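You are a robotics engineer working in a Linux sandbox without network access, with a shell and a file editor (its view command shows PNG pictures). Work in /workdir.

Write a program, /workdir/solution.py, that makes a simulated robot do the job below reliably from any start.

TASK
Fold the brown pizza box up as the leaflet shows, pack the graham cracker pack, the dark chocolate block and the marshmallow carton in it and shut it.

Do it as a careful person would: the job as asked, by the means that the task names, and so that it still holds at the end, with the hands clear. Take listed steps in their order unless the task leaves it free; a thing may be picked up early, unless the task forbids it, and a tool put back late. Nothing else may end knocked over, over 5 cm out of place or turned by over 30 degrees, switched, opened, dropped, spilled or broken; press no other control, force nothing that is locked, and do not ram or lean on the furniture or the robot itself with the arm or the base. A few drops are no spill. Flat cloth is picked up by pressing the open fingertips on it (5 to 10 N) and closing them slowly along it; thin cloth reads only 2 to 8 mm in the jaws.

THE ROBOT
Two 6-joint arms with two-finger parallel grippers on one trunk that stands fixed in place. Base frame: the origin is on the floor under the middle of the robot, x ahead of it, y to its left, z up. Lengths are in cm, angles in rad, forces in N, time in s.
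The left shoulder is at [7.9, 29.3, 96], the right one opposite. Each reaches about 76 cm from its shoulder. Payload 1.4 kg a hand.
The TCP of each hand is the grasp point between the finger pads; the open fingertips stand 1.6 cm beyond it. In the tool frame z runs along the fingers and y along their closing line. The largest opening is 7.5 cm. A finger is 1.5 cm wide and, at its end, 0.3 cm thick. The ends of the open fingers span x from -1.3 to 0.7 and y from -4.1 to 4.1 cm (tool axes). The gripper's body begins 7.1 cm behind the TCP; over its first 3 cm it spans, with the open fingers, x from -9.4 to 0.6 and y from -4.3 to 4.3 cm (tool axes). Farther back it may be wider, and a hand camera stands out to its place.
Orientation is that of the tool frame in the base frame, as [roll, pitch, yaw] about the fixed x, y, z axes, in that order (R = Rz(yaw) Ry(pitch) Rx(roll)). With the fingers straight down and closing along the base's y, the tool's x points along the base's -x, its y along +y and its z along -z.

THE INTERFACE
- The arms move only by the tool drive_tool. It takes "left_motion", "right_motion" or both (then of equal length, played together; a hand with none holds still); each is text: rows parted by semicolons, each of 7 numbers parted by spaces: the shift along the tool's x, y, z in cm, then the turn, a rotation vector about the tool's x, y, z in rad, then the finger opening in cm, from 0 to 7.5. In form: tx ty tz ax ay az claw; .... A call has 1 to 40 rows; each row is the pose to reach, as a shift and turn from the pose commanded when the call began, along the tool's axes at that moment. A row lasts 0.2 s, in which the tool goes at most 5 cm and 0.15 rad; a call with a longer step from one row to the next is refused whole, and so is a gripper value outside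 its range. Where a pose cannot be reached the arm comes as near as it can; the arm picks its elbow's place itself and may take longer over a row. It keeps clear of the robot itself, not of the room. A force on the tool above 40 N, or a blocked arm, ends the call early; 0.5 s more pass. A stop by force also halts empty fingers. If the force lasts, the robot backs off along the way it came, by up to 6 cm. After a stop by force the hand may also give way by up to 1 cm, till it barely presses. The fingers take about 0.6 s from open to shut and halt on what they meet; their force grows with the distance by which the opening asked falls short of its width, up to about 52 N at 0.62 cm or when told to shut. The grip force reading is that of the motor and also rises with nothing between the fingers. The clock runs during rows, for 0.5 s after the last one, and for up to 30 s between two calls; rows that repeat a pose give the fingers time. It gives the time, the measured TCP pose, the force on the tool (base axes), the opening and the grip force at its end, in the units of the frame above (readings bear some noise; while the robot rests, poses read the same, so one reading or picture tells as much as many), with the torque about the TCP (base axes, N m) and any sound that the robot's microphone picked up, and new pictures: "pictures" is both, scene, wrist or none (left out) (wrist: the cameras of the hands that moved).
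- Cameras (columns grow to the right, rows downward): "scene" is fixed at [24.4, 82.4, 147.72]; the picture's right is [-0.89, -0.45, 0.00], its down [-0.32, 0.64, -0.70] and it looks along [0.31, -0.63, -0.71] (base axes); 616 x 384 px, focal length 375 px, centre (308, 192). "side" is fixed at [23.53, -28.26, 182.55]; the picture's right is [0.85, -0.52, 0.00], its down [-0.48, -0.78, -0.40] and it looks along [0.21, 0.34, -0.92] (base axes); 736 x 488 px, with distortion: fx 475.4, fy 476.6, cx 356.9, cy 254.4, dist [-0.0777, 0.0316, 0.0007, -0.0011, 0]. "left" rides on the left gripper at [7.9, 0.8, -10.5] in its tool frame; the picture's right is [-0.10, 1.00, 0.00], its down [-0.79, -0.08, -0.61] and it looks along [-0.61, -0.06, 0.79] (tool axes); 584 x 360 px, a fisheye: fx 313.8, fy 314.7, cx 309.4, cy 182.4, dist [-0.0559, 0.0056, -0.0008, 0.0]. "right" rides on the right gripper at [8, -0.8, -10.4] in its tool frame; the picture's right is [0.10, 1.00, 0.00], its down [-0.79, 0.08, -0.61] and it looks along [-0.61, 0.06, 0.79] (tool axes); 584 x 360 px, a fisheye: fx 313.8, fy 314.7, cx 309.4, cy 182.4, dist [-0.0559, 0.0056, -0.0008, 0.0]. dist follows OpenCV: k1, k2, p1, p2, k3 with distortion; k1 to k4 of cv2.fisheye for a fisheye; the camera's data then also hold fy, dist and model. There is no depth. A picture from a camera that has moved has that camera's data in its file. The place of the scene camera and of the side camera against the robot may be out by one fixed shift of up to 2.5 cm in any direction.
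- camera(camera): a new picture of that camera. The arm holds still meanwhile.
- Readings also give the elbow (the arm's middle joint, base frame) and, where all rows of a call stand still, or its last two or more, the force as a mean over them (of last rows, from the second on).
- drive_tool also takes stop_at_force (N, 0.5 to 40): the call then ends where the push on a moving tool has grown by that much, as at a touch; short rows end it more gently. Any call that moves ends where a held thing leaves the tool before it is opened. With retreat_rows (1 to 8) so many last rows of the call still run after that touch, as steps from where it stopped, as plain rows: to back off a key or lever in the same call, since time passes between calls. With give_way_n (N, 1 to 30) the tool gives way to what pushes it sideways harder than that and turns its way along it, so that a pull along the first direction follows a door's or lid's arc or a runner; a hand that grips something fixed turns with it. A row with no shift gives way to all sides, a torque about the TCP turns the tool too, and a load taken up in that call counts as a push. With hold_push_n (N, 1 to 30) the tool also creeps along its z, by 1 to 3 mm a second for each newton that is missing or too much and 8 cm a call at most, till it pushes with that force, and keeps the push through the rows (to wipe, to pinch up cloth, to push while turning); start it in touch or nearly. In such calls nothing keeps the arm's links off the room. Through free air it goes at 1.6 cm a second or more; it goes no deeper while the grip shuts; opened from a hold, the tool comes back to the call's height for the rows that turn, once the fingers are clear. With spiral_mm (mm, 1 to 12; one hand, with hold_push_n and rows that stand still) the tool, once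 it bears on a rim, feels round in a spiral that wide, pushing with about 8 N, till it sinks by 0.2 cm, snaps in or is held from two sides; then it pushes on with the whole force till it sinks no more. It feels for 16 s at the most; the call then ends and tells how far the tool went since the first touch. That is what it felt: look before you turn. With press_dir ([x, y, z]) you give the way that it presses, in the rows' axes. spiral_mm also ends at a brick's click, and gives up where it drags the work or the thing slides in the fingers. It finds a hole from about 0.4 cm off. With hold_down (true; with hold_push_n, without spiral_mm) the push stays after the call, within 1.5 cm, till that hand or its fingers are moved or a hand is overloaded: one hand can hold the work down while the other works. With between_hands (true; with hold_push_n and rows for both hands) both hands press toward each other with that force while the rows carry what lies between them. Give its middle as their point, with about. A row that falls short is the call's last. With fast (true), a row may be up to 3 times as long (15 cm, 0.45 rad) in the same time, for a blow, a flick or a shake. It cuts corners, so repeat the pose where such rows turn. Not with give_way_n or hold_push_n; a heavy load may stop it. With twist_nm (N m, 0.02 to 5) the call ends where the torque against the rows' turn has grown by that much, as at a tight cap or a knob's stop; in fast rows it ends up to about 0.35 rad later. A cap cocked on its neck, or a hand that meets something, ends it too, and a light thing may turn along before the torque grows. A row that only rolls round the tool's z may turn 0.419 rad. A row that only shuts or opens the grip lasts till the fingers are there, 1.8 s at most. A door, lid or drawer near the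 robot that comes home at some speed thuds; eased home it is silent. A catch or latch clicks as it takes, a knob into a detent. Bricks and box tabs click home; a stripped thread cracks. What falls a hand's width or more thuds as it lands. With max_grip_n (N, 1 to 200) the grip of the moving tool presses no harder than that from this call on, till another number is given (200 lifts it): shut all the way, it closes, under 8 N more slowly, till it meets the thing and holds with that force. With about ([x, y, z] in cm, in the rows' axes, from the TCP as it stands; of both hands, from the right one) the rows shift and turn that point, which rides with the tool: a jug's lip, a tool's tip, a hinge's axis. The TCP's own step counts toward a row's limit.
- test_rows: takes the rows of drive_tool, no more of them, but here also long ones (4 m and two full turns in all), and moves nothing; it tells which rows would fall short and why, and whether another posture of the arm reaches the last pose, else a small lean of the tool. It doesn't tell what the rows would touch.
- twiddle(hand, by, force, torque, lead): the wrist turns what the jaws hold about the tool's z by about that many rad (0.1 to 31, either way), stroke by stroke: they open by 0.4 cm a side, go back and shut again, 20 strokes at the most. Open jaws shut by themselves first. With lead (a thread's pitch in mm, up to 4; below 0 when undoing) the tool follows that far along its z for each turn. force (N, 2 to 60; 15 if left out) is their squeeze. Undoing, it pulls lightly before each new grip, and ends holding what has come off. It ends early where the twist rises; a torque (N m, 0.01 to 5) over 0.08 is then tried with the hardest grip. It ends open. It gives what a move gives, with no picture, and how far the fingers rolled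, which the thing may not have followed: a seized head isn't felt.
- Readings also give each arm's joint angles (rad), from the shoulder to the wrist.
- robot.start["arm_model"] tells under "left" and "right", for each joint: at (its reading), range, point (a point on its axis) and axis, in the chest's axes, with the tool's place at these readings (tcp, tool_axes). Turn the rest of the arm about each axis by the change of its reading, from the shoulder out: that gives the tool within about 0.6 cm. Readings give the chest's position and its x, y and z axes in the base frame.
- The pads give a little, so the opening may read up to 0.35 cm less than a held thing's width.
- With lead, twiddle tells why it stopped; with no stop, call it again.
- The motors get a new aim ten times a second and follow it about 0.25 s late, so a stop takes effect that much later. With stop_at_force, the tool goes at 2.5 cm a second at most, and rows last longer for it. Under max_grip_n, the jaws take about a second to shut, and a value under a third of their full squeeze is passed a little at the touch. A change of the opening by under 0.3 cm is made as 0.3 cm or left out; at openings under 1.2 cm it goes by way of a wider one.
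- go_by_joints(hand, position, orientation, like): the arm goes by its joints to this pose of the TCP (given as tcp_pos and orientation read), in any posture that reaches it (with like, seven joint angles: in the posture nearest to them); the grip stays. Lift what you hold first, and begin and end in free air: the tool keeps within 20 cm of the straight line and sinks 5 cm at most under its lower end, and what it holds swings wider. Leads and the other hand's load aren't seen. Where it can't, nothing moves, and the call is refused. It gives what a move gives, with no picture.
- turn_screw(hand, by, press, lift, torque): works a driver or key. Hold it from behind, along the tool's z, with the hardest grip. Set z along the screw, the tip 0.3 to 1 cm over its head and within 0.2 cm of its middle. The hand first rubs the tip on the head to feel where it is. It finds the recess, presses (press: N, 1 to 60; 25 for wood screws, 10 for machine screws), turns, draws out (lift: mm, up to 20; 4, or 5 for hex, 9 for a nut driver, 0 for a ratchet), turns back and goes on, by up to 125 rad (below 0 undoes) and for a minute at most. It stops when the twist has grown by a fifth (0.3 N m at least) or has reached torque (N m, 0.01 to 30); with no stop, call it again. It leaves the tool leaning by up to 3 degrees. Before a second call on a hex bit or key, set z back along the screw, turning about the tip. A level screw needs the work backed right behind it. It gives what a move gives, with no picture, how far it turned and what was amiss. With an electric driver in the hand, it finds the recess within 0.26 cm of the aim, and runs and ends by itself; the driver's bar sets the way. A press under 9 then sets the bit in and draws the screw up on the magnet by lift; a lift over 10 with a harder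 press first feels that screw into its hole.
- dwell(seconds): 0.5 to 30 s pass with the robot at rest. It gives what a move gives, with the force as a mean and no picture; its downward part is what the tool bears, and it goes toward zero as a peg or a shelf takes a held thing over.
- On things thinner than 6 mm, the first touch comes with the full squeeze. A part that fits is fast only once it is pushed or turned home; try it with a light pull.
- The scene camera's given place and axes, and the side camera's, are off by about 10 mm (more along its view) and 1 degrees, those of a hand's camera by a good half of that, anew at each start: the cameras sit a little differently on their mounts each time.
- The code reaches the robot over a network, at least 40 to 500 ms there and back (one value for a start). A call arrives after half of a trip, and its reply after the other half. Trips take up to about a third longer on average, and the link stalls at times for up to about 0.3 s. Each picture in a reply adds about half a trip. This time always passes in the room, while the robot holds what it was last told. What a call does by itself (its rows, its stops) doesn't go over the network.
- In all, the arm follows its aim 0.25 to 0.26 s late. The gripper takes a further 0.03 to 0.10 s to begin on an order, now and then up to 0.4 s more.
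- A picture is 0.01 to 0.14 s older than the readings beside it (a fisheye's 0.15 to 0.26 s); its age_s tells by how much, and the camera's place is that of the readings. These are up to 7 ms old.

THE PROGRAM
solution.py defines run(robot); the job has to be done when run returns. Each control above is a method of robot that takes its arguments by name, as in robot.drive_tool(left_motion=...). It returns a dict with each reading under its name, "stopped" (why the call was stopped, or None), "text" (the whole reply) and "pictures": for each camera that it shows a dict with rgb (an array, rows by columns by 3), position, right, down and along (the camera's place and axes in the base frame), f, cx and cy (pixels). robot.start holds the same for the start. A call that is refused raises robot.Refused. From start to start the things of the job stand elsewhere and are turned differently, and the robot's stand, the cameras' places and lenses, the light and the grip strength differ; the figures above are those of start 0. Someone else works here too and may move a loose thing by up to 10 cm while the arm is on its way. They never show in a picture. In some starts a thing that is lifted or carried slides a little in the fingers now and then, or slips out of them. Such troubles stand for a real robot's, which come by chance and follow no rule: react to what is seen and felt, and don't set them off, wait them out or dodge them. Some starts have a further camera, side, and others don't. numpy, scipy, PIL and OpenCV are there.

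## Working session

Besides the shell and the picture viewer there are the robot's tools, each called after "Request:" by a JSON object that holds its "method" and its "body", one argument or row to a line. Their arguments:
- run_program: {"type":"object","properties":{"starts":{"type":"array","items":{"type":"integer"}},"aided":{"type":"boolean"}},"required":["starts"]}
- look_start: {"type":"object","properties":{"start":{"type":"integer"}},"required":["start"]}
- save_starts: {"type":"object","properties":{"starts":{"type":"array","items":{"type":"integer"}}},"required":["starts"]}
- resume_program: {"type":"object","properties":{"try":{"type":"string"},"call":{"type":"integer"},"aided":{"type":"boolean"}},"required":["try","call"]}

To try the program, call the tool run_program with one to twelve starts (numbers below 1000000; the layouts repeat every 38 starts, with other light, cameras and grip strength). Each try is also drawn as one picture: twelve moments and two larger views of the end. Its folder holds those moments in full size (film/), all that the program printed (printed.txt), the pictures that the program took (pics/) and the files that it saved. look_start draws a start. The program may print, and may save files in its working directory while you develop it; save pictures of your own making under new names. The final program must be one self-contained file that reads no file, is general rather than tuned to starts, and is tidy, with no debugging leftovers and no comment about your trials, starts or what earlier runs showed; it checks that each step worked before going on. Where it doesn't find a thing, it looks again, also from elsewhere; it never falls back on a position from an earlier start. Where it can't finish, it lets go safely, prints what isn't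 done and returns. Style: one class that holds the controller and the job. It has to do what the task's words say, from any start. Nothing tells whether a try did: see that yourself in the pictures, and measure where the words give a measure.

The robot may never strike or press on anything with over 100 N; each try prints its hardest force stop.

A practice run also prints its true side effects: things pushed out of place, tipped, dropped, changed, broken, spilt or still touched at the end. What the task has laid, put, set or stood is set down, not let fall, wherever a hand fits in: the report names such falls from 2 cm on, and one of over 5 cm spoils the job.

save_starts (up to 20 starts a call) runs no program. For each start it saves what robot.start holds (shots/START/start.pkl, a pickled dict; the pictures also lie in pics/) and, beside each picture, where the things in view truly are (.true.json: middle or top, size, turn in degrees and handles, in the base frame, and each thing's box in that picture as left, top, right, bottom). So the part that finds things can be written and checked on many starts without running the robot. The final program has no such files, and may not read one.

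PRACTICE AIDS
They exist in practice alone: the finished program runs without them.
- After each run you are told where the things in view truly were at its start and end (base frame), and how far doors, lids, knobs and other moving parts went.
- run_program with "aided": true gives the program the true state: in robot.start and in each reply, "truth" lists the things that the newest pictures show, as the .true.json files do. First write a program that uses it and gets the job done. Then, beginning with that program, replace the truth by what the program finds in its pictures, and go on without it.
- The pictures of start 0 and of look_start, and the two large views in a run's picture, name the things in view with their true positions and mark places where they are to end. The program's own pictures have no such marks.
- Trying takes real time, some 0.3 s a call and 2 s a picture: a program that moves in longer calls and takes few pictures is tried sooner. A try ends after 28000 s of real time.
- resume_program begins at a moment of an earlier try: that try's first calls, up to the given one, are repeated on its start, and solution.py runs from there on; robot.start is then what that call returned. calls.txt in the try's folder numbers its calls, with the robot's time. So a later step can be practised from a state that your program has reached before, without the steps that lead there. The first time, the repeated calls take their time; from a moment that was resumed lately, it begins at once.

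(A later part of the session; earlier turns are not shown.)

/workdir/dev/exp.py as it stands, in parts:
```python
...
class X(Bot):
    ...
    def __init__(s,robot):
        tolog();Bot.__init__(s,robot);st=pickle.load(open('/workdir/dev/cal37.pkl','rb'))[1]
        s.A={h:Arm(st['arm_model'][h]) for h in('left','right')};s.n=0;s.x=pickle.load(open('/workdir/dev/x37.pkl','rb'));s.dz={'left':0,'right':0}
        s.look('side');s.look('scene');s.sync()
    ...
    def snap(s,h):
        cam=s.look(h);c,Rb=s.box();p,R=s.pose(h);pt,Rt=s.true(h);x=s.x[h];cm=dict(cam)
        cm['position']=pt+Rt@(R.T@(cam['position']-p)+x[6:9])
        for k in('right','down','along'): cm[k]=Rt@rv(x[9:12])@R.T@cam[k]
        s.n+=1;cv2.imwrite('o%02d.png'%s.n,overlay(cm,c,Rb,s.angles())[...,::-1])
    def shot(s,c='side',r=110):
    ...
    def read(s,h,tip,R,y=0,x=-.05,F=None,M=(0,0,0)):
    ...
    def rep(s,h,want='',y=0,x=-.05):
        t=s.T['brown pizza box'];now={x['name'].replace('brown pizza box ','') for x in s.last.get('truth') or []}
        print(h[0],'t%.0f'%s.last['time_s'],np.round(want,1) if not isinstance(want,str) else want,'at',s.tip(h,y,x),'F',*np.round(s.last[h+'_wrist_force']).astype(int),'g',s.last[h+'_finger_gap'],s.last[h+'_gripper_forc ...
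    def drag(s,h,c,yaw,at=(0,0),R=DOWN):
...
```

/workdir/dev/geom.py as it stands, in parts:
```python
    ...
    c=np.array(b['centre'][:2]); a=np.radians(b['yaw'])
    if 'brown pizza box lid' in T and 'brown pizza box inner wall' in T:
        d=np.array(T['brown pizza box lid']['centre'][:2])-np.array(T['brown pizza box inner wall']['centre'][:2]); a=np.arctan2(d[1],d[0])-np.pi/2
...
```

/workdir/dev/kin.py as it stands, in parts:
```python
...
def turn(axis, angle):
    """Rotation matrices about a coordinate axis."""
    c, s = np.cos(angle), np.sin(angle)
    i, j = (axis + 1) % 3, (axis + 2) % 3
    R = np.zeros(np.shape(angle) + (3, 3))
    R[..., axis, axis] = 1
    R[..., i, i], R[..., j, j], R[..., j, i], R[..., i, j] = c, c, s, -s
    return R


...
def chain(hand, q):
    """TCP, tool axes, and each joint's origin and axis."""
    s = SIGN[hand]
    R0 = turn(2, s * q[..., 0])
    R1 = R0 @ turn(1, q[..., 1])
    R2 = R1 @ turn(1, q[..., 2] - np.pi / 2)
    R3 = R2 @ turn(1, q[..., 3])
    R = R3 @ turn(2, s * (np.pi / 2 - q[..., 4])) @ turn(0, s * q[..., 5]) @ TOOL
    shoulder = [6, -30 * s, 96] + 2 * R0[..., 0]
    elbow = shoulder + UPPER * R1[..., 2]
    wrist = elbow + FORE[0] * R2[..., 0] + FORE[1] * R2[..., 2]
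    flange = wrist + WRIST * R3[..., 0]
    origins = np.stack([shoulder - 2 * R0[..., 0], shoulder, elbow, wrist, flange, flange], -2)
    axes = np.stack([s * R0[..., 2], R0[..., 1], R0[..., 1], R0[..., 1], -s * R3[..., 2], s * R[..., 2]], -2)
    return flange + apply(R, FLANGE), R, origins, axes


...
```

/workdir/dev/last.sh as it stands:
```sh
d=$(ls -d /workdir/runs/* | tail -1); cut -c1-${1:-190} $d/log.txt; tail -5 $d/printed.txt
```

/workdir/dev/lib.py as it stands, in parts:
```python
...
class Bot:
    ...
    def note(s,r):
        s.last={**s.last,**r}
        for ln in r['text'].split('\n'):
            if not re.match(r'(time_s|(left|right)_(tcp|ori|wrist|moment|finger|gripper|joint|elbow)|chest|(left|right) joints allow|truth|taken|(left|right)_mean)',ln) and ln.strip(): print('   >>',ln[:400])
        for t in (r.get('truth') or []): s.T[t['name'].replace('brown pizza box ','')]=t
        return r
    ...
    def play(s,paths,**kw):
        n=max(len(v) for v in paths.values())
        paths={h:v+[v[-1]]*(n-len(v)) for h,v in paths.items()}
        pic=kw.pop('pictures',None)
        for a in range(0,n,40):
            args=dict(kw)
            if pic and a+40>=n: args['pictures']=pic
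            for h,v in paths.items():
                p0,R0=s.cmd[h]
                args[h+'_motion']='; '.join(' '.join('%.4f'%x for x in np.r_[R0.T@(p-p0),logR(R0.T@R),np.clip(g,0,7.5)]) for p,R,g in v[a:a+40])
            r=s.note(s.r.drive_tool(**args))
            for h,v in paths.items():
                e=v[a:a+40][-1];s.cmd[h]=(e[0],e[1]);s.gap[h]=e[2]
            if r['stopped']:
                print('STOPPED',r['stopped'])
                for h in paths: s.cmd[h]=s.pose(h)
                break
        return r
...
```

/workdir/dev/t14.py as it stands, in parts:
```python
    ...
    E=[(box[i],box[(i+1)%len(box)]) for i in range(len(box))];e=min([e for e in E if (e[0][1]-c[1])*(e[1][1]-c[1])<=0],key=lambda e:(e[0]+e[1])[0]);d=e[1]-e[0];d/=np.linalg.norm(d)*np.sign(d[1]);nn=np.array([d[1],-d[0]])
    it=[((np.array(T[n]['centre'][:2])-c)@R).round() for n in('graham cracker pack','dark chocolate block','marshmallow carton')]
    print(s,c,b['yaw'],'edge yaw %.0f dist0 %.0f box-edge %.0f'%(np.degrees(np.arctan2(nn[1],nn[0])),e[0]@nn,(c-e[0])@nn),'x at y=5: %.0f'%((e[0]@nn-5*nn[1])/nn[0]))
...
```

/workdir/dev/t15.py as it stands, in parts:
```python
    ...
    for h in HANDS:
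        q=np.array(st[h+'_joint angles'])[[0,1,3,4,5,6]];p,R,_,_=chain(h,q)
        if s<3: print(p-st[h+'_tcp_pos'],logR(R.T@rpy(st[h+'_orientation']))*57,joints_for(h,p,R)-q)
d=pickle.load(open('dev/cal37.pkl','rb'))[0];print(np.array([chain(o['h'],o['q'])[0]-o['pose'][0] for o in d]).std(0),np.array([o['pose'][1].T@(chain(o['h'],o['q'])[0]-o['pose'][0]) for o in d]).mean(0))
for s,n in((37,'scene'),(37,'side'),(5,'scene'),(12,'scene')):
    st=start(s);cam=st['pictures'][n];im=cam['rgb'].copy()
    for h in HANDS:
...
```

View /workdir/view/a.png

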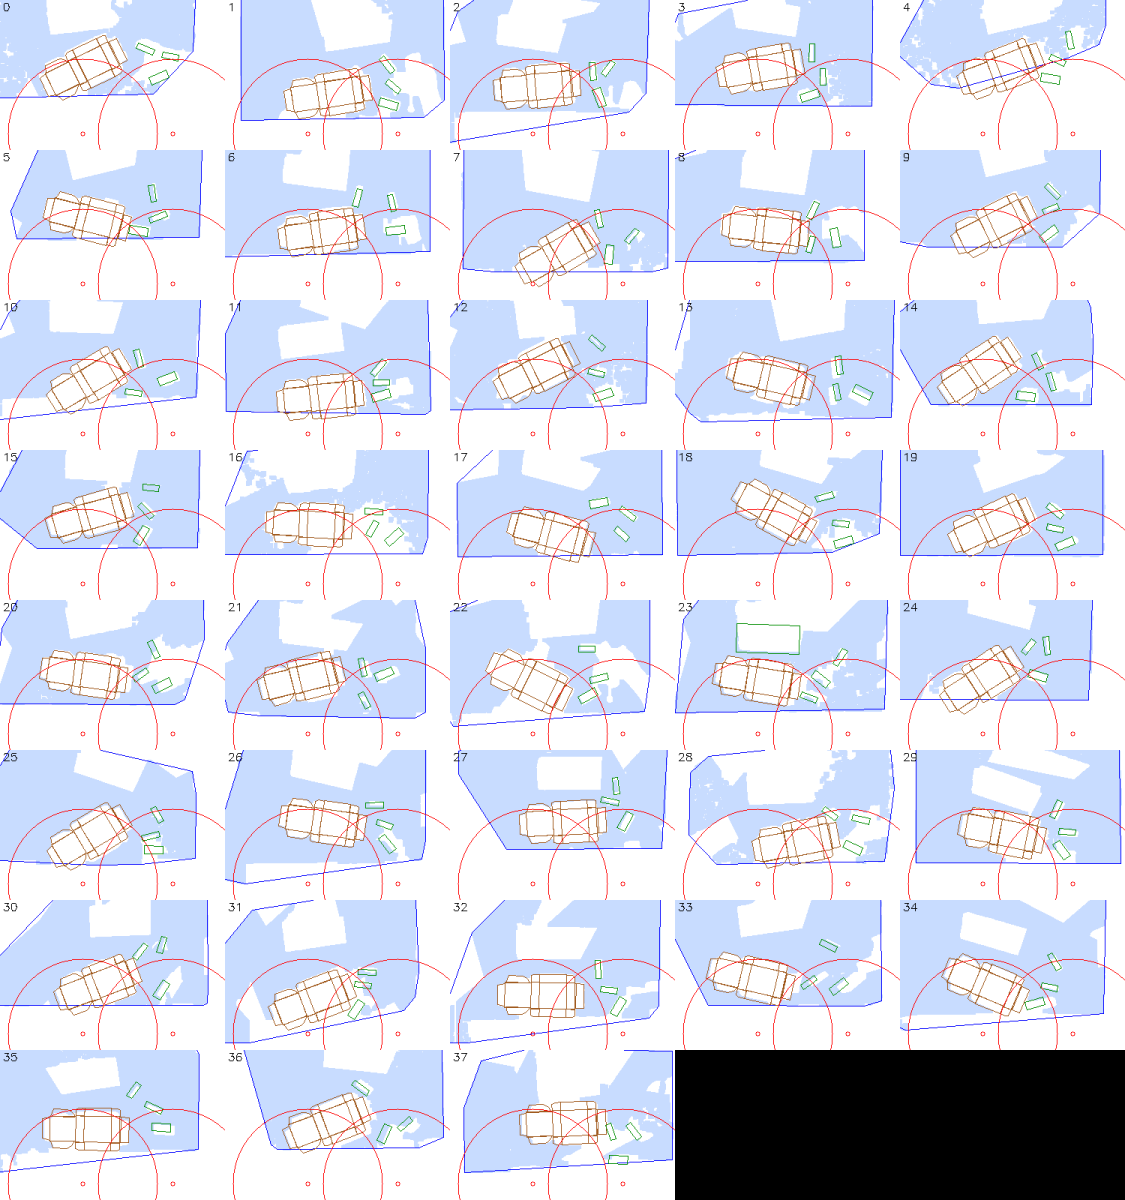

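```bash
mkdir -p /workdir/src; cd /workdir/src; cat > a_head.py <<'E'
"""Folds a pizza box from its flat blank, packs three snacks in it and shuts it.

Lengths are in cm, forces in N, creases in degrees. The box's frame has its origin on the table under the
middle of the base, y toward the lid, x toward the far side and z up.
"""
import cv2
import numpy as np
from scipy.ndimage import map_coordinates
from scipy.spatial.transform import Rotation

# ---------------------------------------------------------------- the robot

HANDS = ('left', 'right')
OTHER = {'left': 'right', 'right': 'left'}
SIGN = {'left': -1, 'right': 1}
CHEST = np.array([6., 0, 96])
UPPER, FORE, WRIST, FLANGE = 26.4, (24.5, 6.0), 7.4, (4.4, 0.0, 16.63)
LOW = np.array([-2.58, -1.54, 0.035, -1.536, 0.035, -2.06])
HIGH = np.array([3.02, 2.06, 3.05, 1.536, 3.107, 2.06])
STIFF = np.array([80., 80, 80, 10, 10, 10])
TOOL = np.array([[0., 0, 1], [0, 1, 0], [-1, 0, 0]])
TIP = np.array([-.05, 0, 1.6])
X, Y, Z = np.eye(3)
DOWN = np.diag([1., -1, -1])


def turn(axis, angle):
    """Rotation matrices about a coordinate axis."""
    c, s = np.cos(angle), np.sin(angle)
    i, j = (axis + 1) % 3, (axis + 2) % 3
    R = np.zeros(np.shape(angle) + (3, 3))
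    R[..., axis, axis] = 1
    R[..., i, i], R[..., j, j], R[..., j, i], R[..., i, j] = c, c, s, -s
    return R


def rotation(vector):
    vector = np.array(vector, float)
    return Rotation.from_rotvec(vector.reshape(-1, 3)).as_matrix().reshape(vector.shape + (3,))


def rotvec(R):
    return Rotation.from_matrix(np.reshape(R, (-1, 3, 3))).as_rotvec().reshape(np.shape(R)[:-1])


def apply(R, v):
    return (R @ np.asarray(v, float)[..., None])[..., 0]


def length(v):
    return np.linalg.norm(v, axis=-1)


def unit(v):
    return v / (length(v)[..., None] + 1e-12)


def grid(*values):
    """All combinations of the values, one flat array for each."""
    return [a.ravel().astype(float) for a in np.meshgrid(*values, indexing='ij')]


def leaning(lean, toward, camera):
    """Axes of a hand that points down, its camera at one bearing, and is then leaned toward another."""
    lean, toward, camera = np.radians(np.broadcast_arrays(lean, toward, camera))
    return turn(2, toward) @ turn(1, lean) @ turn(2, camera - toward) @ DOWN


def chain(hand, q):
    """TCP, tool axes, and each joint's origin and axis."""
    s = SIGN[hand]
    R0 = turn(2, s * q[..., 0])
    R1 = R0 @ turn(1, q[..., 1])
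    R2 = R1 @ turn(1, q[..., 2] - np.pi / 2)
    R3 = R2 @ turn(1, q[..., 3])
    R = R3 @ turn(2, s * (np.pi / 2 - q[..., 4])) @ turn(0, s * q[..., 5]) @ TOOL
    shoulder = CHEST - 30 * s * Y + 2 * R0[..., 0]
    elbow = shoulder + UPPER * R1[..., 2]
    wrist = elbow + FORE[0] * R2[..., 0] + FORE[1] * R2[..., 2]
    flange = wrist + WRIST * R3[..., 0]
    origins = np.stack([shoulder - 2 * R0[..., 0], shoulder, elbow, wrist, flange, flange], -2)
    axes = np.stack([s * R0[..., 2], R0[..., 1], R0[..., 1], R0[..., 1], -s * R3[..., 2], s * R[..., 2]], -2)
    return flange + apply(R, FLANGE), R, origins, axes


def inverse(hand, p, R):
    """Joint angles of a pose; beyond the reach, the elbow's angle falls far below its range."""
    s = SIGN[hand]
    w = p - apply(R, FLANGE) - CHEST + 30 * s * Y
    swing = np.arctan2(w[..., 1], w[..., 0])
    M = turn(2, -swing) @ R @ TOOL.T
    pitch = np.arctan2(-M[..., 2, 0], M[..., 0, 0])
    yaw = np.arcsin(np.clip(M[..., 1, 0], -1, 1))
    roll = np.arctan2(-M[..., 1, 2], M[..., 1, 1])
    out = np.hypot(w[..., 0], w[..., 1]) - 2 - WRIST * np.cos(pitch)
    up = w[..., 2] + WRIST * np.sin(pitch)
    fore = np.hypot(*FORE)
    c = (out ** 2 + up ** 2 - UPPER ** 2 - fore ** 2) / (2 * UPPER * fore)
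    bend = np.arccos(np.clip(c, -1, 1))
    shoulder = np.arctan2(out, up) - np.arctan2(fore * np.sin(bend), UPPER + fore * np.cos(bend))
    elbow = bend + np.arctan2(FORE[1], FORE[0])
    wrist = pitch - shoulder - elbow + np.pi / 2
    return np.stack([s * swing, shoulder, np.where(c < 1, elbow, -c), wrist, np.pi / 2 - s * yaw, s * roll], -1)


def slack(q):
    """How far the joints are from their ends; a nearly straight elbow counts as an end."""
    return np.minimum(np.minimum(q - LOW, HIGH - q).min(-1), .5 * (q[..., 2] - .45))


def finger_section(depth):
    """Least x, greatest x and thickness of a finger, so far behind its tip."""
    return -.8 - .78 * depth, .7 + 0 * depth, np.minimum(.3 + .23 * depth, 1.4)


def finger_balls():
    balls = []
    for depth, count in ((.3, 2), (1.2, 3), (2.4, 3), (3.8, 3), (5.4, 4), (7.2, 4)):
        low, high, thick = finger_section(depth)
        r = thick / 2 + .1
        balls += [(x, side * thick / 2, 1.6 - depth, r) for x in np.linspace(low + r, high - r, count) for side in (-1, 1)]
    return np.array(balls)


FINGERS = finger_balls()
PALM = np.array([(x, y, -9, 2.3) for x in (-7.4, -4.4, -1.4) for y in (-2.3, 2.3)]
                + [(-4.4, 0, -13, 3.6), (3.5, 0, -13, 1.6), (8.7, 0, -12.2, 2.6)])
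RADII = np.r_[FINGERS[:, 3], PALM[:, 3], [4.6] * 4, [4.3] * 7]
IS_FINGER = np.arange(len(RADII)) < len(FINGERS)


def arm_balls(hand, q, gap):
    """Middles of the balls, with RADII, that wrap the fingers, the hand and the arm."""
    p, R, origins, axes = chain(hand, q)
    shoulder, elbow, wrist, flange = (origins[..., k, :] for k in range(1, 5))
    ahead = unit(wrist - elbow)
    fore = 25.2 * (ahead - .2 * np.cross(ahead, axes[..., 1, :]))
    links = [shoulder + t * (elbow - shoulder) for t in (.25, .5, .75, 1)] + [wrist - t * fore for t in (0, .2, .4, .6, .8)]
    links += [flange, flange - 5 * SIGN[hand] * axes[..., 4, :]]
    spread = np.r_[np.sign(FINGERS[:, 1]), np.zeros(len(PALM))][:, None] * Y / 2
    local = np.r_[FINGERS, PALM][:, :3] + np.asarray(gap, float)[..., None, None] * spread
    return np.concatenate([p[..., None, :] + local @ np.swapaxes(R, -1, -2), np.stack(links, -2)], -2)


def distance_to_block(points, block):
    middle, R, half = block
    d = np.abs((points - middle) @ R) - half
    return length(np.maximum(d, 0)) + np.minimum(d.max(-1), 0)


TRUNK = [(np.array([0, 0, 87.]), np.eye(3), np.array([16, 45, 2.5])), (np.array([-6, 0, 100.]), np.eye(3), np.array([8, 8, 60.]))]

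# ---------------------------------------------------------------- the blank

CARD = .3


def mirrored(outline, x=1, y=1):
    return (np.array(outline) * [x, y])[::x * y]


def rectangle(half_width, start, end):
    return np.array([(-half_width, start), (half_width, start), (half_width, end), (-half_width, end)])


SIDE = [(8.65, -8.82), (14.15, -8.82), (14.15, 8.82), (8.65, 8.82)]
EAR = [(8.95, 8.82), (14.0, 8.82), (14.0, 12.9), (13.1, 14.7), (8.95, 14.7)]
WING = [(8.17, 15.3), (9.3, 15.75), (10.9, 17.1), (12.2, 18.9), (12.95, 20.6), (12.95, 29.7), (8.17, 31.4)]
# name: parent, the way from its crease to its free edge, the crease's place along that way, outline; all lying flat
PANELS = {
    'base': (None, Y, 0, rectangle(8.65, -9.15, 9.15)),
    'near side': ('base', -X, 8.65, mirrored(SIDE, x=-1)),
    'far side': ('base', X, 8.65, mirrored(SIDE)),
    'near front ear': ('near side', -Y, 8.82, mirrored(EAR, -1, -1)),
    'far front ear': ('far side', -Y, 8.82, mirrored(EAR, y=-1)),
    'near back ear': ('near side', Y, 8.82, mirrored(EAR, x=-1)),
    'far back ear': ('far side', Y, 8.82, mirrored(EAR)),
    'front wall': ('base', -Y, 9.15, rectangle(8.75, -14.66, -9.15)),
    'wall top': ('front wall', -Y, 14.66, rectangle(8.3, -15.34, -14.66)),
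    'inner wall': ('wall top', -Y, 15.34, rectangle(8.25, -20.75, -15.34)),
    'back wall': ('base', Y, 9.16, rectangle(8.75, 9.16, 14.67)),
    'lid': ('back wall', Y, 14.67, rectangle(8.3, 14.67, 32)),
    'near wing': ('lid', -X, 8.17, mirrored(WING, x=-1)),
    'far wing': ('lid', X, 8.17, mirrored(WING)),
    'lid flap': ('lid', Y, 32, np.array([(-7.7, 32), (7.7, 32), (6.6, 36.8), (-6.6, 36.8)]))}


def panel_frames(folds):
    """For each panel, R and t that take a point of its middle plane, as it lay flat, to the box's frame."""
    frames = {}
    for name, (parent, out, crease, _) in PANELS.items():
        if parent is None:
            frames[name] = np.eye(3), CARD / 2 * Z
            continue
        R = rotation(np.cross(out, Z) * np.radians(folds[name]))
        Rp, tp = frames[parent]
        frames[name] = Rp @ R, tp + Rp @ (crease * (out - R @ out))
    return frames


def outside(outline, points):
    """How far points lie outside a convex outline; below zero within it."""
    along = np.roll(outline, -1, 0) - outline
    normals = unit(np.c_[along[:, 1], -along[:, 0]])
    return (points[..., :2] @ normals.T - (outline * normals).sum(1)).max(-1)


def just_touching(name, folds, tip, R, gap, away, finger=0):
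    """Shifts fingertips along `away` to where the fingers (both, or the one on that side) just touch a panel."""
    depth = np.arange(0, 6, .12)
    low, high, thick = finger_section(depth)
    rims = np.concatenate([np.c_[x, side * (gap / 2 + y), 1.6 - depth] for x in (low, high) for y in (0 * thick, thick)
                           for side in ((finger,) if finger else (-1, 1))]) - TIP - finger * gap / 2 * Y
    Rp, tp = panel_frames(folds)[name]
    shifts = np.arange(4, -2, -.05)
    points = (tip + rims @ R.T + shifts[:, None, None] * away - tp) @ Rp
    hit = ((np.abs(points[..., 2]) < CARD / 2 + .03) & (outside(PANELS[name][3], points) < 0)).any(1)
    return tip + away * (shifts[hit.argmax()] if hit.any() else 0)


class Trouble(Exception):
    """A step that cannot be done as planned."""

E
cat > c_rig.py <<'E'

class BoxJob:
    def __init__(self, robot):
        self.robot = robot
        self.readings = dict(robot.start)
        self.calibration = {hand: np.zeros(18) for hand in HANDS}
        self.box = np.zeros(3)
        self.table = 74.
        self.folds = dict.fromkeys(PANELS, 0.)
        self.things = {}
        self.aim = {}
        self.gap = {hand: min(7.5, self.readings[hand + '_finger_gap']) for hand in HANDS}
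        self.course = {hand: (self.joints(hand), np.zeros(6)) for hand in HANDS}

    # ------------------------------------------------------------ frames and readings

    def call(self, control, **arguments):
        try:
            reply = getattr(self.robot, control)(**arguments)
        except self.robot.Refused as refusal:
            raise Trouble(f'{control} was refused: {refusal}')
        self.readings.update(reply)
        return reply

    def joints(self, hand):
        return np.delete(self.readings[hand + '_joint angles'], 2)

    def read_pose(self, hand):
        R = Rotation.from_euler('xyz', self.readings[hand + '_orientation']).as_matrix()
        return np.array(self.readings[hand + '_tcp_pos']), R

    def box_frame(self):
        return np.r_[self.box[:2], self.table], turn(2, self.box[2])

    def mounting(self, hand):
        """R and t from the frame in which an arm is read to the room."""
        errors = self.calibration[hand]
        R = rotation(errors[9:12])
        return R, CHEST - R @ CHEST + errors[6:9]

    def tip(self, hand, at=TIP):
        """Where a point of the hand truly is, and the hand's axes, in the box's frame."""
        p, R = chain(hand, self.joints(hand) + self.calibration[hand][:6])[:2]
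        (Rm, tm), (origin, Rb) = self.mounting(hand), self.box_frame()
        return (Rm @ (p + R @ at) + tm - origin) @ Rb, Rb.T @ Rm @ R

    def joints_for(self, hand, tips, R, at=TIP):
        """The readings with which a point of the hand is at these places of the box's frame."""
        (Rm, tm), (origin, Rb) = self.mounting(hand), self.box_frame()
        p = ((tips - apply(R, at)) @ Rb.T + origin - tm) @ Rm
        return inverse(hand, p, Rm.T @ Rb @ R) - self.calibration[hand][:6]

    # ------------------------------------------------------------ planning

    def balls(self, hand, q, gap):
        Rm, tm = self.mounting(hand)
        return (arm_balls(hand, q + self.calibration[hand][:6], gap) @ Rm.T + tm).astype(np.float32)

    def panel_blocks(self, folds):
        origin, Rb = self.box_frame()
        blocks = {}
        for name, (R, t) in panel_frames(folds).items():
            low, high = PANELS[name][3].min(0), PANELS[name][3].max(0)
            middle = R @ np.r_[(low + high) / 2, 0] + t
            if middle[2] > .6:
                blocks[name] = origin + Rb @ middle, Rb @ R, np.r_[high - low, CARD] / 2
        return blocks

    def room(self, balls, folds=None, touching=()):
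        """Free space around an arm, less what it should keep; the fingers may touch the table and what is named."""
        least = (balls[..., 2] - RADII - self.table - .5)[..., ~IS_FINGER].min(-1)
        for block in TRUNK:
            least = np.minimum(least, (distance_to_block(balls, block) - RADII)[..., :-11].min(-1) - 1)
            least = np.minimum(least, (distance_to_block(balls[..., -7:, :], block) - RADII[-7:]).min(-1))
        for name, block in {**self.things, **self.panel_blocks(folds or self.folds)}.items():
            free = distance_to_block(balls, block) - RADII - np.where(IS_FINGER, -.5, .5)
            least = np.minimum(least, (free[..., ~IS_FINGER] if name in touching else free).min(-1))
        return least

    @staticmethod
    def apart(a, b):
        """Free space between the balls of two arms, less what they should keep."""
        squares = (a * a).sum(-1)[..., :, None] + (b * b).sum(-1)[..., None, :] - 2 * a @ np.swapaxes(b, -1, -2)
        keep = RADII + np.where(IS_FINGER, .4, 1)
        return (np.sqrt(np.maximum(squares, 0)) - keep[:, None] - keep).min((-1, -2))

    def postures(self, hand, tips, R, gap, cost=0., states=(None,), touching=(), at=TIP, best=40):
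        """Ranks ways to hold the hand (first axis) on a path (second axis); gives their numbers, costs and balls."""
        q = self.joints_for(hand, np.asarray(tips, float), R if R.ndim == 4 else R[:, None], at)
        margin = slack(q).min(1)
        cost = cost + 4 * np.maximum(0, 1 - margin / .3) ** 2 + np.where(margin < .03, 1e3, 0)
        kept = np.argsort(cost)[:500]
        kept = kept[cost[kept] < 1e3]
        balls = self.balls(hand, q[kept], gap)
        free = np.min([self.room(balls, folds, touching).min(1) for folds in states], 0)
        cost = cost[kept] + self.tightness(free, 2)
        order = np.argsort(cost)
        order = np.r_[order[:best // 2], order[best // 2::6]][:best]
        return kept[order], cost[order], balls[order]

    @staticmethod
    def tightness(free, ample):
        return 4 * np.maximum(0, 1 - free / ample) ** 2 + np.where(free < 0, 20, 0)

    def best_pair(self, first, second):
        """The cheapest two postures of two arms that keep clear of each other."""
        if not len(first[0]) or not len(second[0]):
            return np.inf, None, None
        costs = np.array([cost + second[1] + self.tightness(self.apart(balls[None], second[2][:, -1:]).min(1), 3)
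                          for cost, balls in zip(*first[1:])])
        i, j = np.unravel_index(costs.argmin(), costs.shape)
        return costs[i, j], first[0][i], second[0][j]

    def route(self, hand, goal, gap):
        """Joint angles that lead through free air to the goal, or None."""
        start, other = self.joints(hand), OTHER[hand]
        still = self.balls(other, self.joints(other), self.gap[other])

        def free(q):
            balls = self.balls(hand, q, gap)
            return np.minimum(np.minimum(self.room(balls), self.apart(balls, still)), balls[..., 0, 2] - self.table - 1)

        def line(a, b):
            return np.linspace(a, b, 2 + int(np.abs(b - a).max() / .06))[1:]

        def passes(path):
            near = np.minimum(ends[0] + 4 * length(path - start), ends[1] + 4 * length(path - goal))
            return (free(path) > np.minimum(2, near) - .3).all()

        ends = free(np.array([start, goal]))
        if ends[1] < -.5:
            return None
        if passes(line(start, goal)):
            return line(start, goal)
        chance = np.random.default_rng(0)
        for spread in (.15, .3, .6):
            vias = start + chance.random((300, 1)) * (goal - start) + chance.normal(0, spread, (300, 6))
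            vias = vias[(slack(vias) > .05) & (free(vias) > 3)]
            for via in vias[np.argsort(length(vias - start) + length(vias - goal))][:60]:
                path = np.r_[line(start, via), line(via, goal)]
                if passes(path):
                    return path
        return None

    # ------------------------------------------------------------ moving

    def take_bearing(self, hand):
        """Makes the pose that the arm is commanded to known, by commanding one."""
        p, R = self.read_pose(hand)
        self.call('go_by_joints', hand=hand, position=[float(v) for v in p + .5 * Z], like=self.readings[hand + '_joint angles'],
                  orientation=self.readings[hand + '_orientation'])
        self.aim[hand] = p + .5 * Z, R

    def drive(self, hand, q, gaps, speed, **options):
        """Commands the poses of these joint angles, one after the other, at about `speed` cm a row."""
        (p0, R0), gap0, rows = self.aim.get(hand) or self.read_pose(hand), self.gap[hand], []
        for p, R, gap in zip(*chain(hand, q)[:2], np.broadcast_to(gaps, len(q))):
            swing = rotvec(R0.T @ R)
            count = int(max(length(p - p0) / speed, length(swing) / min(.14, speed / 15), abs(gap - gap0) / speed / 1.5)) + 1
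            rows += [(p0 + t * (p - p0), R0 @ rotation(t * swing), gap0 + t * (gap - gap0)) for t in np.arange(1, count + 1) / count]
            p0, R0, gap0 = p, R, gap
        for first in range(0, len(rows), 40):
            part = rows[first:first + 40]
            known = hand in self.aim
            p0, R0 = self.aim.pop(hand, None) or self.read_pose(hand)
            text = '; '.join(' '.join(f'{v:.4f}' for v in (*(p - p0) @ R0, *rotvec(R0.T @ R), gap)) for p, R, gap in part)
            reply = self.call('drive_tool', **{hand + '_motion': text}, **options)
            self.gap[hand] = part[-1][2]
            if reply['stopped'] or 'out of reach' in reply['text']:
                raise Trouble(f'the {hand} arm stopped: {reply["stopped"] or "out of reach"}')
            if known:
                self.aim[hand] = part[-1][:2]

    def ahead_of_friction(self, hand, q):
        """Leads each joint by the angle that its friction holds it back."""
        last, lead = self.course[hand]
        led = []
        for angles in q:
            last, lead = angles, np.clip(lead + 2 * (angles - last), -FRICTION, FRICTION)
            led.append(angles + lead)
        self.course[hand] = last, lead
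        return np.array(led)

    def move(self, hand, tips, R, gap, force=(0, 0, 0), torque=(0, 0, 0), at=TIP, speed=3., **options):
        """Takes a point of the hand through places of the box's frame, pushing there with a force."""
        q = self.joints_for(hand, np.atleast_2d(np.array(tips, float)), R, at)
        if slack(q).min() < -.05:
            raise Trouble(f'the {hand} arm cannot reach')
        p, Rt, origins, axes = chain(hand, q)
        Rb = self.box_frame()[1]
        levers = np.cross(axes, (p + apply(Rt, at))[:, None] - origins) / 100
        load = apply(levers, apply(Rb, force)) + apply(axes, apply(Rb, torque))
        self.drive(hand, np.clip(self.ahead_of_friction(hand, q) + load / STIFF, LOW, HIGH), gap, speed, **options)

    def travel(self, hand, goal, gap):
        """Goes through free air to these joint angles; the other arm makes way if it has to."""
        if hand not in self.aim:
            self.take_bearing(hand)
        path = self.route(hand, goal, max(gap, self.gap[hand]))
        if path is None and length(self.joints(OTHER[hand]) - PARKED) > .2 and length(goal - PARKED) > .01:
            self.park(OTHER[hand])
            path = self.route(hand, goal, max(gap, self.gap[hand]))
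        if path is None:
            raise Trouble(f'no free way for the {hand} arm')
        self.drive(hand, self.ahead_of_friction(hand, np.r_[path[len(path) % 2:-1:2], path[-1:]]), gap, 4.8)

    def park(self, hand):
        self.travel(hand, PARKED, self.gap[hand])
E
cat >> a_head.py <<'E'

PARKED = np.array([-.45, -.1, 1.75, 1.3, 1.57, -.45])
FRICTION = np.zeros(6)
E
cd /workdir; cat > dev/build.sh <<'E'
cd /workdir; cat src/[a-z]_*.py > dev/full.py
E
cat > dev/aid.py <<'E'
import sys,pickle,re
from full import *
import full
np.set_printoptions(precision=2,suppress=True,linewidth=200)
from cam import project as project0
TN={n:'brown pizza box '+n.replace('near','left').replace('far','right').replace('wing','lid wing') for n in PANELS}
AB={n:''.join(w[0] for w in n.split()) for n in PANELS}
class Aid(BoxJob):
    """start 37 with the stored calibration and the true state"""
    def __init__(s,robot):
        sys.stdout=open('log.txt','w',buffering=1)
        s.T={};s.n=0;s.fr=[]
        if 'left_tcp_pos' not in robot.start or 'right_tcp_pos' not in robot.start: robot.start.update(robot.dwell(seconds=.5))
        BoxJob.__init__(s,robot)
        x=pickle.load(open('/workdir/dev/x37.pkl','rb'))
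        for h in HANDS: s.calibration[h]=np.r_[x[h][:6],x[h][12:18],x[h][6:12]]
        s.call('camera',camera='side');s.call('camera',camera='scene');s.sync()
        s.things['leaflet']=(np.array([75,3,87.]),np.eye(3),np.array([10,22,13.]))
    def call(s,control,**a):
        r=BoxJob.call(s,control,**a)
        for ln in r['text'].split('\n'):
            if not re.match(r'(time_s|(left|right)_(tcp|ori|wrist|moment|finger|gripper|joint|elbow)|chest|(left|right) joints allow|truth|taken|(left|right)_mean)',ln) and ln.strip(): print('   >>',ln[:300])
        for t in (r.get('truth') or []): s.T[t['name']]=t
        return r
    def sync(s):
        t=s.T['brown pizza box'];s.box=np.r_[t['centre'][:2],np.radians(t['yaw'])]
        for n in PANELS:
            if TN[n] in s.T: s.folds[n]=s.T[TN[n]]['now']
        for n in('graham cracker pack','dark chocolate block','marshmallow carton'):
            if n in s.T: t=s.T[n];s.things[n]=(np.array(t['centre']),turn(2,np.radians(t['yaw'])),np.array(t['size'])/2)
    def state(s):
        t=s.T['brown pizza box']
        return '%.1f %.1f y%.0f t%.0f '%(*t['centre'][:2],t['yaw'],t['tilt'])+' '.join(f"{AB[n]}={s.T[TN[n]]['now']:.0f}" for n in PANELS if TN[n] in s.T and abs(s.T[TN[n]]['now'])>.5)
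    def rep(s,h,tag='',at=TIP):
        print(h[0],tag,'at',s.tip(h,at)[0].round(1),'F',*np.round(s.readings[h+'_wrist_force']).astype(int),'g%.1f'%s.readings[h+'_finger_gap'],'|',s.state())
    def drive(s,h,q,*a,**k):
        BoxJob.drive(s,h,q,*a,**k)
    def shot(s,c='side',r=110,at=(0,0,4)):
        cam=s.call('camera',camera=c)['pictures'][c];s.n+=1
        if c in HANDS: cv2.imwrite('o%02d.png'%s.n,cam['rgb'][...,::-1]);return
        o,Rb=s.box_frame();u,v=project0(cam,o+Rb@np.array(at,float)).astype(int);im=np.pad(cam['rgb'],((200,200),(200,200),(0,0)))
        w=int(r*584/360);cv2.imwrite('o%02d.png'%s.n,cv2.resize(im[v+200-r:v+200+r,u+200-w:u+200+w],(584,360),interpolation=cv2.INTER_CUBIC)[...,::-1])
E
cat > solution.py <<'E'
import sys
sys.path.insert(0,'/workdir/dev')
from aid import *
def run(robot):
    b=Aid(robot);rng=np.random.default_rng(1);D=[]
    for h in HANDS: b.park(h)
    for h in HANDS:
        for k in range(5):
            tip=np.r_[rng.uniform(-18,0),rng.uniform(-10,10)+(8 if h=='left' else -8),10];R=leaning(rng.uniform(10,30),rng.uniform(100,260),180+rng.uniform(-50,50))
            q=b.joints_for(h,tip,R)
            if slack(q)<.1: continue
            b.travel(h,q,0)
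            for j in range(6):
                d=rng.choice([-1,1],6)*rng.choice([.03,.06]);q=q+d
                b.drive(h,q[None],0,rng.choice([1,3.]));D.append((h,q,b.joints(h),np.sign(d)))
        b.park(h)
    for h in HANDS:
        d=[x for x in D if x[0]==h];e=np.array([x[1]-x[2] for x in d]);sg=np.array([x[3] for x in d])
        for j in range(6):
            A=np.c_[sg[:,j],np.ones(len(e))];c=np.linalg.lstsq(A,e[:,j],rcond=None)[0];print(h,j,(c*1000).round(1),'res %.1f'%(1000*(e[:,j]-A@c).std()))
    pickle.dump(D,open('fr.pkl','wb'))
E
bash dev/build.sh; cd dev; python3 -c "
from full import *
for h in HANDS: print(chain(h,PARKED)[:2])
print(len(RADII), leaning(0,0,180))"
```

```text
(array([ 27.63854796,  42.56334478, 101.96459514]), array([[-0.9851046 , -0.0070435 ,  0.17181184],
       [ 0.00719514,  0.99659728,  0.08211021],
       [-0.17180556,  0.08212336, -0.98170189]]))
(array([ 27.63854796, -42.56334478, 101.96459514]), array([[-0.9851046 ,  0.0070435 ,  0.17181184],
       [-0.00719514,  0.99659728, -0.08211021],
       [-0.17180556, -0.08212336, -0.98170189]]))
58 [[-1.0000000e+00  1.2246468e-16  0.0000000e+00]
 [ 1.2246468e-16  1.0000000e+00  0.0000000e+00]
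 [ 0.0000000e+00  0.0000000e+00 -1.0000000e+00]]
```

Request:
{"method": "run_program", "body": {
  "starts": [37],
  "aided": true
}}

```text
start 37: the program ran to its end; ended at 124 s after 78 calls; force stops 0; side effects: none; picture: runs/021_start37/film.png
truly, at the start (base frame, cm): brown pizza box middle [46.6, 2.2, 74.1], turned 2.0 degrees; graham cracker pack middle [22.1, -27.0, 75.1], turned -92.0 degrees; brown pizza box inside top [46.6, 2.4, 74.3], turned 2.0 degrees; dark chocolate block middle [40.6, -22.0, 74.8], turned -162.0 degrees; marshmallow carton middle [40.9, -37.2, 75.3], turned -142.0 degrees; brown pizza box left side middle [35.2, 1.8, 74.1], turned to -0.0 degrees (shut 90.0, open 0.0); brown pizza box left front ear middle [35.6, -9.9, 74.1], turned to -0.0 degrees (shut 90.0, open 0.0); brown pizza box left back ear middle [34.9, 13.6, 74.1], turned to 0.0 degrees (shut 90.0, open 0.0); brown pizza box front wall middle [47.0, -9.7, 74.1], turned to -0.0 degrees (shut 90.0, open 0.0); brown pizza box wall top middle [47.1, -12.8, 74.1], turned to -0.0 degrees (shut 90.0, open 0.0); brown pizza box inner wall middle [47.2, -15.9, 74.1], turned to -0.0 degrees (shut 90.0, open 0.0); brown pizza box back wall middle [46.3, 14.1, 74.1], turned to -0.0 degrees (shut 90.0, open 0.0); brown pizza box left lid wing middle [35.6, 25.5, 74.1], turned to 0.0 degrees (shut 90.0, open 0.0); brown pizza box right side middle [58.1, 2.5, 74.1], turned to -0.0 degrees (shut 90.0, open 0.0); brown pizza box right front ear middle [58.4, -9.2, 74.1], turned to -0.0 degrees (shut 90.0, open 0.0); brown pizza box lid middle [46.0, 25.5, 74.1], turned to 0.0 degrees (shut 90.0, open 0.0)
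truly, at the end (base frame, cm): brown pizza box middle [46.6, 2.2, 74.1], turned 2.0 degrees; graham cracker pack middle [22.1, -27.0, 75.1], turned -92.0 degrees; brown pizza box inside top [46.6, 2.4, 74.3], turned 2.0 degrees; dark chocolate block middle [40.6, -22.0, 74.8], turned -162.0 degrees; marshmallow carton middle [40.9, -37.2, 75.3], turned -142.0 degrees; brown pizza box lid flap middle [45.6, 36.4, 74.1], turned to 0.0 degrees (shut 90.0, open 0.0); brown pizza box left lid wing middle [35.6, 25.5, 74.1], turned to 0.0 degrees (shut 90.0, open 0.0); brown pizza box lid middle [46.0, 25.5, 74.1], turned to 0.0 degrees (shut 90.0, open 0.0); brown pizza box left back ear middle [34.9, 13.6, 74.1], turned to 0.0 degrees (shut 90.0, open 0.0); brown pizza box inner wall middle [47.2, -15.9, 74.1], turned to -0.0 degrees (shut 90.0, open 0.0); brown pizza box left front ear middle [35.6, -9.9, 74.1], turned to -0.0 degrees (shut 90.0, open 0.0); brown pizza box right lid wing middle [56.3, 26.1, 74.1], turned to 0.0 degrees (shut 90.0, open 0.0); brown pizza box wall top middle [47.1, -12.8, 74.1], turned to -0.0 degrees (shut 90.0, open 0.0)
truly, parts that move: brown pizza box left side turns from 90 (shut) to 0 (open) degrees: -0 at the start, -0 to -0 on the way, -0 at the end; brown pizza box left front ear turns from 90 (shut) to 0 (open) degrees: -0 at the start, -0 to -0 on the way, -0 at the end; brown pizza box left back ear turns from 90 (shut) to 0 (open) degrees: 0 at the start, 0 to 0 on the way, 0 at the end; brown pizza box front wall turns from 90 (shut) to 0 (open) degrees: -0 at the start, -0 to -0 on the way, -0 at the end; brown pizza box wall top turns from 90 (shut) to 0 (open) degrees: -0 at the start, -0 to -0 on the way, -0 at the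 end; brown pizza box inner wall turns from 90 (shut) to 0 (open) degrees: -0 at the start, -0 to -0 on the way, -0 at the end; brown pizza box back wall turns from 90 (shut) to 0 (open) degrees: -0 at the start, -0 to -0 on the way, -0 at the end; brown pizza box left lid wing turns from 90 (shut) to 0 (open) degrees: 0 at the start, 0 to 0 on the way, 0 at the end
```

```bash
cd /workdir; bash dev/last.sh
```

```text
left 0 [0.8 0.3] res 2.6
left 1 [3.5 2.1] res 3.8
left 2 [ 2.9 -3.1] res 4.4
left 3 [0.9 1.4] res 3.4
left 4 [ 3.3 -0.4] res 2.3
left 5 [2.2 0. ] res 3.4
right 0 [2.3 0. ] res 2.2
right 1 [4.5 0.1] res 2.9
right 2 [ 2.4 -1.2] res 4.5
right 3 [ 1.1 -0.2] res 5.1
right 4 [3.2 1.2] res 2.4
right 5 [1.4 0.3] res 2.8
```

```bash
cd /workdir; python3 - <<'E'
import re
p='src/c_rig.py';s=open(p).read()
a=s.index('    def ahead_of_friction');b=s.index('    def move(')
s=s[:a]+s[b:]
s=s.replace("np.clip(self.ahead_of_friction(hand, q) + load / STIFF, LOW, HIGH)","np.clip(q + load / STIFF, LOW, HIGH)")
s=s.replace("self.ahead_of_friction(hand, np.r_[path[len(path) % 2:-1:2], path[-1:]])","path[(len(path) - 1) % 2::2]")
s=s.replace("        self.course = {hand: (self.joints(hand), np.zeros(6)) for hand in HANDS}\n","")
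open(p,'w').write(s)
p='src/a_head.py';s=open(p).read().replace("FRICTION = np.zeros(6)\n","");open(p,'w').write(s)
E
cat > src/e_fold.py <<'E'

    # ------------------------------------------------------------ folding

    def hover(self, hand, tip, R, gap, at=TIP):
        self.travel(hand, self.joints_for(hand, np.array(tip, float), R, at), gap)

    def holds(self, hand, spots, states):
        """Ways to press a flat panel down at one of these spots."""
        spot, lean, toward, camera = grid(range(len(spots)), (12, 25, 35, 45, 52), range(0, 360, 20), range(0, 360, 30))
        spots = np.array(spots, float)[spot.astype(int)]
        tips = np.c_[spots[:, :2], np.full(len(spots), CARD)]
        R = leaning(lean, toward, camera)
        path = np.stack([tips + 8 * Z, tips + 4 * Z, tips], 1)
        return tips, R, self.postures(hand, path, R, 0, spots[:, 2] + (lean / 45) ** 2, states, best=60)

    def hold_down(self, hand, tip, R, force=20):
        tip = tip + lowest(R) * Z
        self.hover(hand, tip + 8 * Z, R, 0)
        self.move(hand, [tip + 1.5 * Z], R, 0)
        self.move(hand, [tip, tip - .3 * Z], R, 0, np.outer([.2, 1], -force * Z), speed=1.2)

    def withdraw(self, hand, height=9):
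        tip, R = self.tip(hand)
        self.move(hand, [tip + .8 * Z, np.r_[tip[:2], max(height, tip[2] + 2)]], R, self.gap[hand])

    def plan_flap(self, name, width, along, top, spots):
        """Chooses the hands and postures for folding a flat flap over; gives the cost and the choice."""
        _, out, crease, _ = PANELS[name]
        hinge = crease * out + along + CARD / 2 * Z
        arc = [0, 45, 90, top]
        states = [{**self.folds, name: angle} for angle in arc[1:]]
        tips = [hinge + (width + 1.2) * out + 8 * Z] + [hinge + r * (np.cos(a) * out + np.sin(a) * Z)
                                                         for r, a in zip((width + 1.2, width, width - 1.5, width - 1.8), np.radians(arc))]
        lean, toward, camera = grid((0, 8, 16, 24, 32, 40), range(0, 360, 20), range(0, 360, 15))
        R = leaning(lean, toward, camera)[(lean > 0) | (toward == 0)]
        corners = TIP_CORNERS @ np.swapaxes(R, -1, -2)
        leading = np.take_along_axis(corners[..., 2], (corners @ out).argmin(1)[:, None], 1)[:, 0]
        inward = np.degrees(np.arcsin(R[:, :, 2] @ out))
        cost = (20 * (leading - corners[..., 2].min(1))) ** 2 + (np.maximum(0, inward) / 20) ** 2 + 2 * (1 + R[:, 2, 2]) \
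            + np.abs(R[:, :, 0] @ out)
        options = []
        for hand in HANDS:
            places, axes, holding = self.holds(OTHER[hand], spots, states)
            total, i, j = self.best_pair(self.postures(hand, tips, R, 0, cost, touching=[name], best=60), holding)
            if i is not None:
                options.append((total, hand, R[i], places[j], axes[j]))
        return min(options, key=lambda option: option[0], default=(np.inf,))

    def fold_flap(self, name, width, along, top, spots):
        """Lifts a flat flap by its edge and folds it past upright while the other hand holds its parent down."""
        cost, hand, R, spot, axes = self.plan_flap(name, width, along, top, spots)
        print(name, 'cost %.1f' % cost, hand, R[:, 2], R[:, 0], spot, axes[:, 2], axes[:, 0])
        _, out, crease, outline = PANELS[name]
        hinge = crease * out + along + CARD / 2 * Z
        strength = np.ptp(outline @ np.cross(Z, out)[:2]) / 17.6

        def station(angle, thrust, depth, share=1.):
            a = np.radians(angle)
            radial, normal = np.cos(a) * out + np.sin(a) * Z, np.cos(a) * Z - np.sin(a) * out
            tip = hinge + width * radial - depth * (Z if angle <= 90 else radial)
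            tip[2] = max(tip[2], lowest(R))
            tip = just_touching(name, {**self.folds, name: angle}, tip, R, 0, out if angle <= 90 else -normal)
            return tip, share * strength * np.interp(angle, [0, 15, 90, 180], [0, 2.5, 5.5, 9]) * normal - thrust * radial

        self.hold_down(OTHER[hand], spot, axes)
        edge = station(0, 0, .15)[0]
        self.hover(hand, edge + 1.2 * out + 8 * Z, R, 0)
        self.move(hand, [edge + 1.2 * out + Z], R, 0)
        self.move(hand, [edge + 1.2 * out - .2 * Z, edge - .2 * Z, edge - .1 * Z], R, 0, [-3 * Z, -3 * Z - 4 * out, -2 * Z - 10 * out], speed=.8)
        self.rep(hand, 'edge')
        for a in ((5, 10, .15), (15, 10, .2), (30, 9, .3), (45, 8, .6), (60, 7, 1.3), (75, 5, 1.7), (90, 2, 1.8), (110, 1, 1.8), (top - 15, 0, 1.8), (top, 0, 1.8)):
            tip, force = station(*a)
            self.move(hand, [tip], R, 0, [force], speed=.8)
            self.rep(hand, '%d %s' % (a[0], tip))
        self.shot()
        tips, forces = zip(*[station(angle, 0, 1.8, share) for angle, share in ((top - 15, .6), (top - 35, .3), (top * .6, .1), (top * .5, 0))])
        self.move(hand, tips, R, 0, forces, speed=.6)
        self.move(hand, [tips[-1] + out + Z, tips[-1] + 1.5 * out + 6 * Z], R, 0)
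        self.withdraw(OTHER[hand])
        self.rep(hand, 'done')

    def shift_box(self, wall, goal):
        """Takes a raised wall by its faces and slides the box to another place."""
        _, out, crease, _ = PANELS[wall]
        along = np.cross(Z, out)
        start, (origin, Rb) = self.box.copy(), self.box_frame()
        spin = turn(2, goal[2] - start[2])
        shift = np.r_[goal[:2] - start[:2], 0] @ Rb
        place, tilt, flip = grid((-4, 0, 4), range(-40, 41, 10), (90, -90))
        bearing = np.degrees(np.arctan2(out[1], out[0]))
        R = leaning(tilt, bearing + 90, bearing + flip)
        tips = crease * out + place[:, None] * along + 3 * Z
        path = np.stack([tips + 7 * Z, tips, tips @ spin.T + shift, tips @ spin.T + shift + 7 * Z], 1)
        axes = np.stack([R, R, spin @ R, spin @ R], 1)
        options = []
        for hand in HANDS:
            numbers, costs, _ = self.postures(hand, path, axes, 3, (tilt / 40) ** 2 + (place / 8) ** 2, [dict.fromkeys(PANELS, 0.)])
            options += [(cost, hand, i) for i, cost in zip(numbers[:1], costs)]
        cost, hand, i = min(options)
        print('shift', cost, hand, tilt[i], flip[i], place[i])
        self.park(OTHER[hand])
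        self.hover(hand, path[i, 0] + .6 * out, R[i], 4.5)
        self.move(hand, [tips[i] + .6 * out], R[i], 4.5)
        self.move(hand, [tips[i]] * 4, R[i], 0, max_grip_n=20)
        self.rep(hand, 'gripped')
        share = np.linspace(0, 1, 5)
        spins = turn(2, share * (goal[2] - start[2]))
        self.move(hand, apply(spins, tips[i]) + share[:, None] * shift + .2 * Z, spins @ R[i], 0, speed=1.5)
        self.rep(hand, 'moved')
        self.box = np.array(goal, float)
        self.move(hand, [tips[i], tips[i] + .6 * out, path[i, 0] + .6 * out], R[i], [2, 4.5, 4.5], max_grip_n=200)
        self.rep(hand, 'left')
E
cat >> src/a_head.py <<'E'
TIP_CORNERS = np.array([(x, y, 0) for x in (-.75, .75) for y in (-.3, .3)])


def lowest(R):
    """How far the lowest corner of the shut fingertips lies under their middle."""
    return -(TIP_CORNERS @ R[2]).min()

E
bash dev/build.sh
cat > solution.py <<'E'
import sys
sys.path.insert(0,'/workdir/dev')
from aid import *
def run(robot):
    b=Aid(robot)
    b.fold_flap('near side',5.5,0*Y,135,[(0,0,0),(3,0,.2),(6,0,.5)]);b.sync()
    b.shift_box('near side',np.array([39,9,0.]));b.sync()
    b.fold_flap('far side',5.5,0*Y,135,[(0,0,0),(-2,0,.2),(0,-4,.5),(0,4,.5)]);b.sync()
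    b.shot()
E
```

```text
(no output)
```

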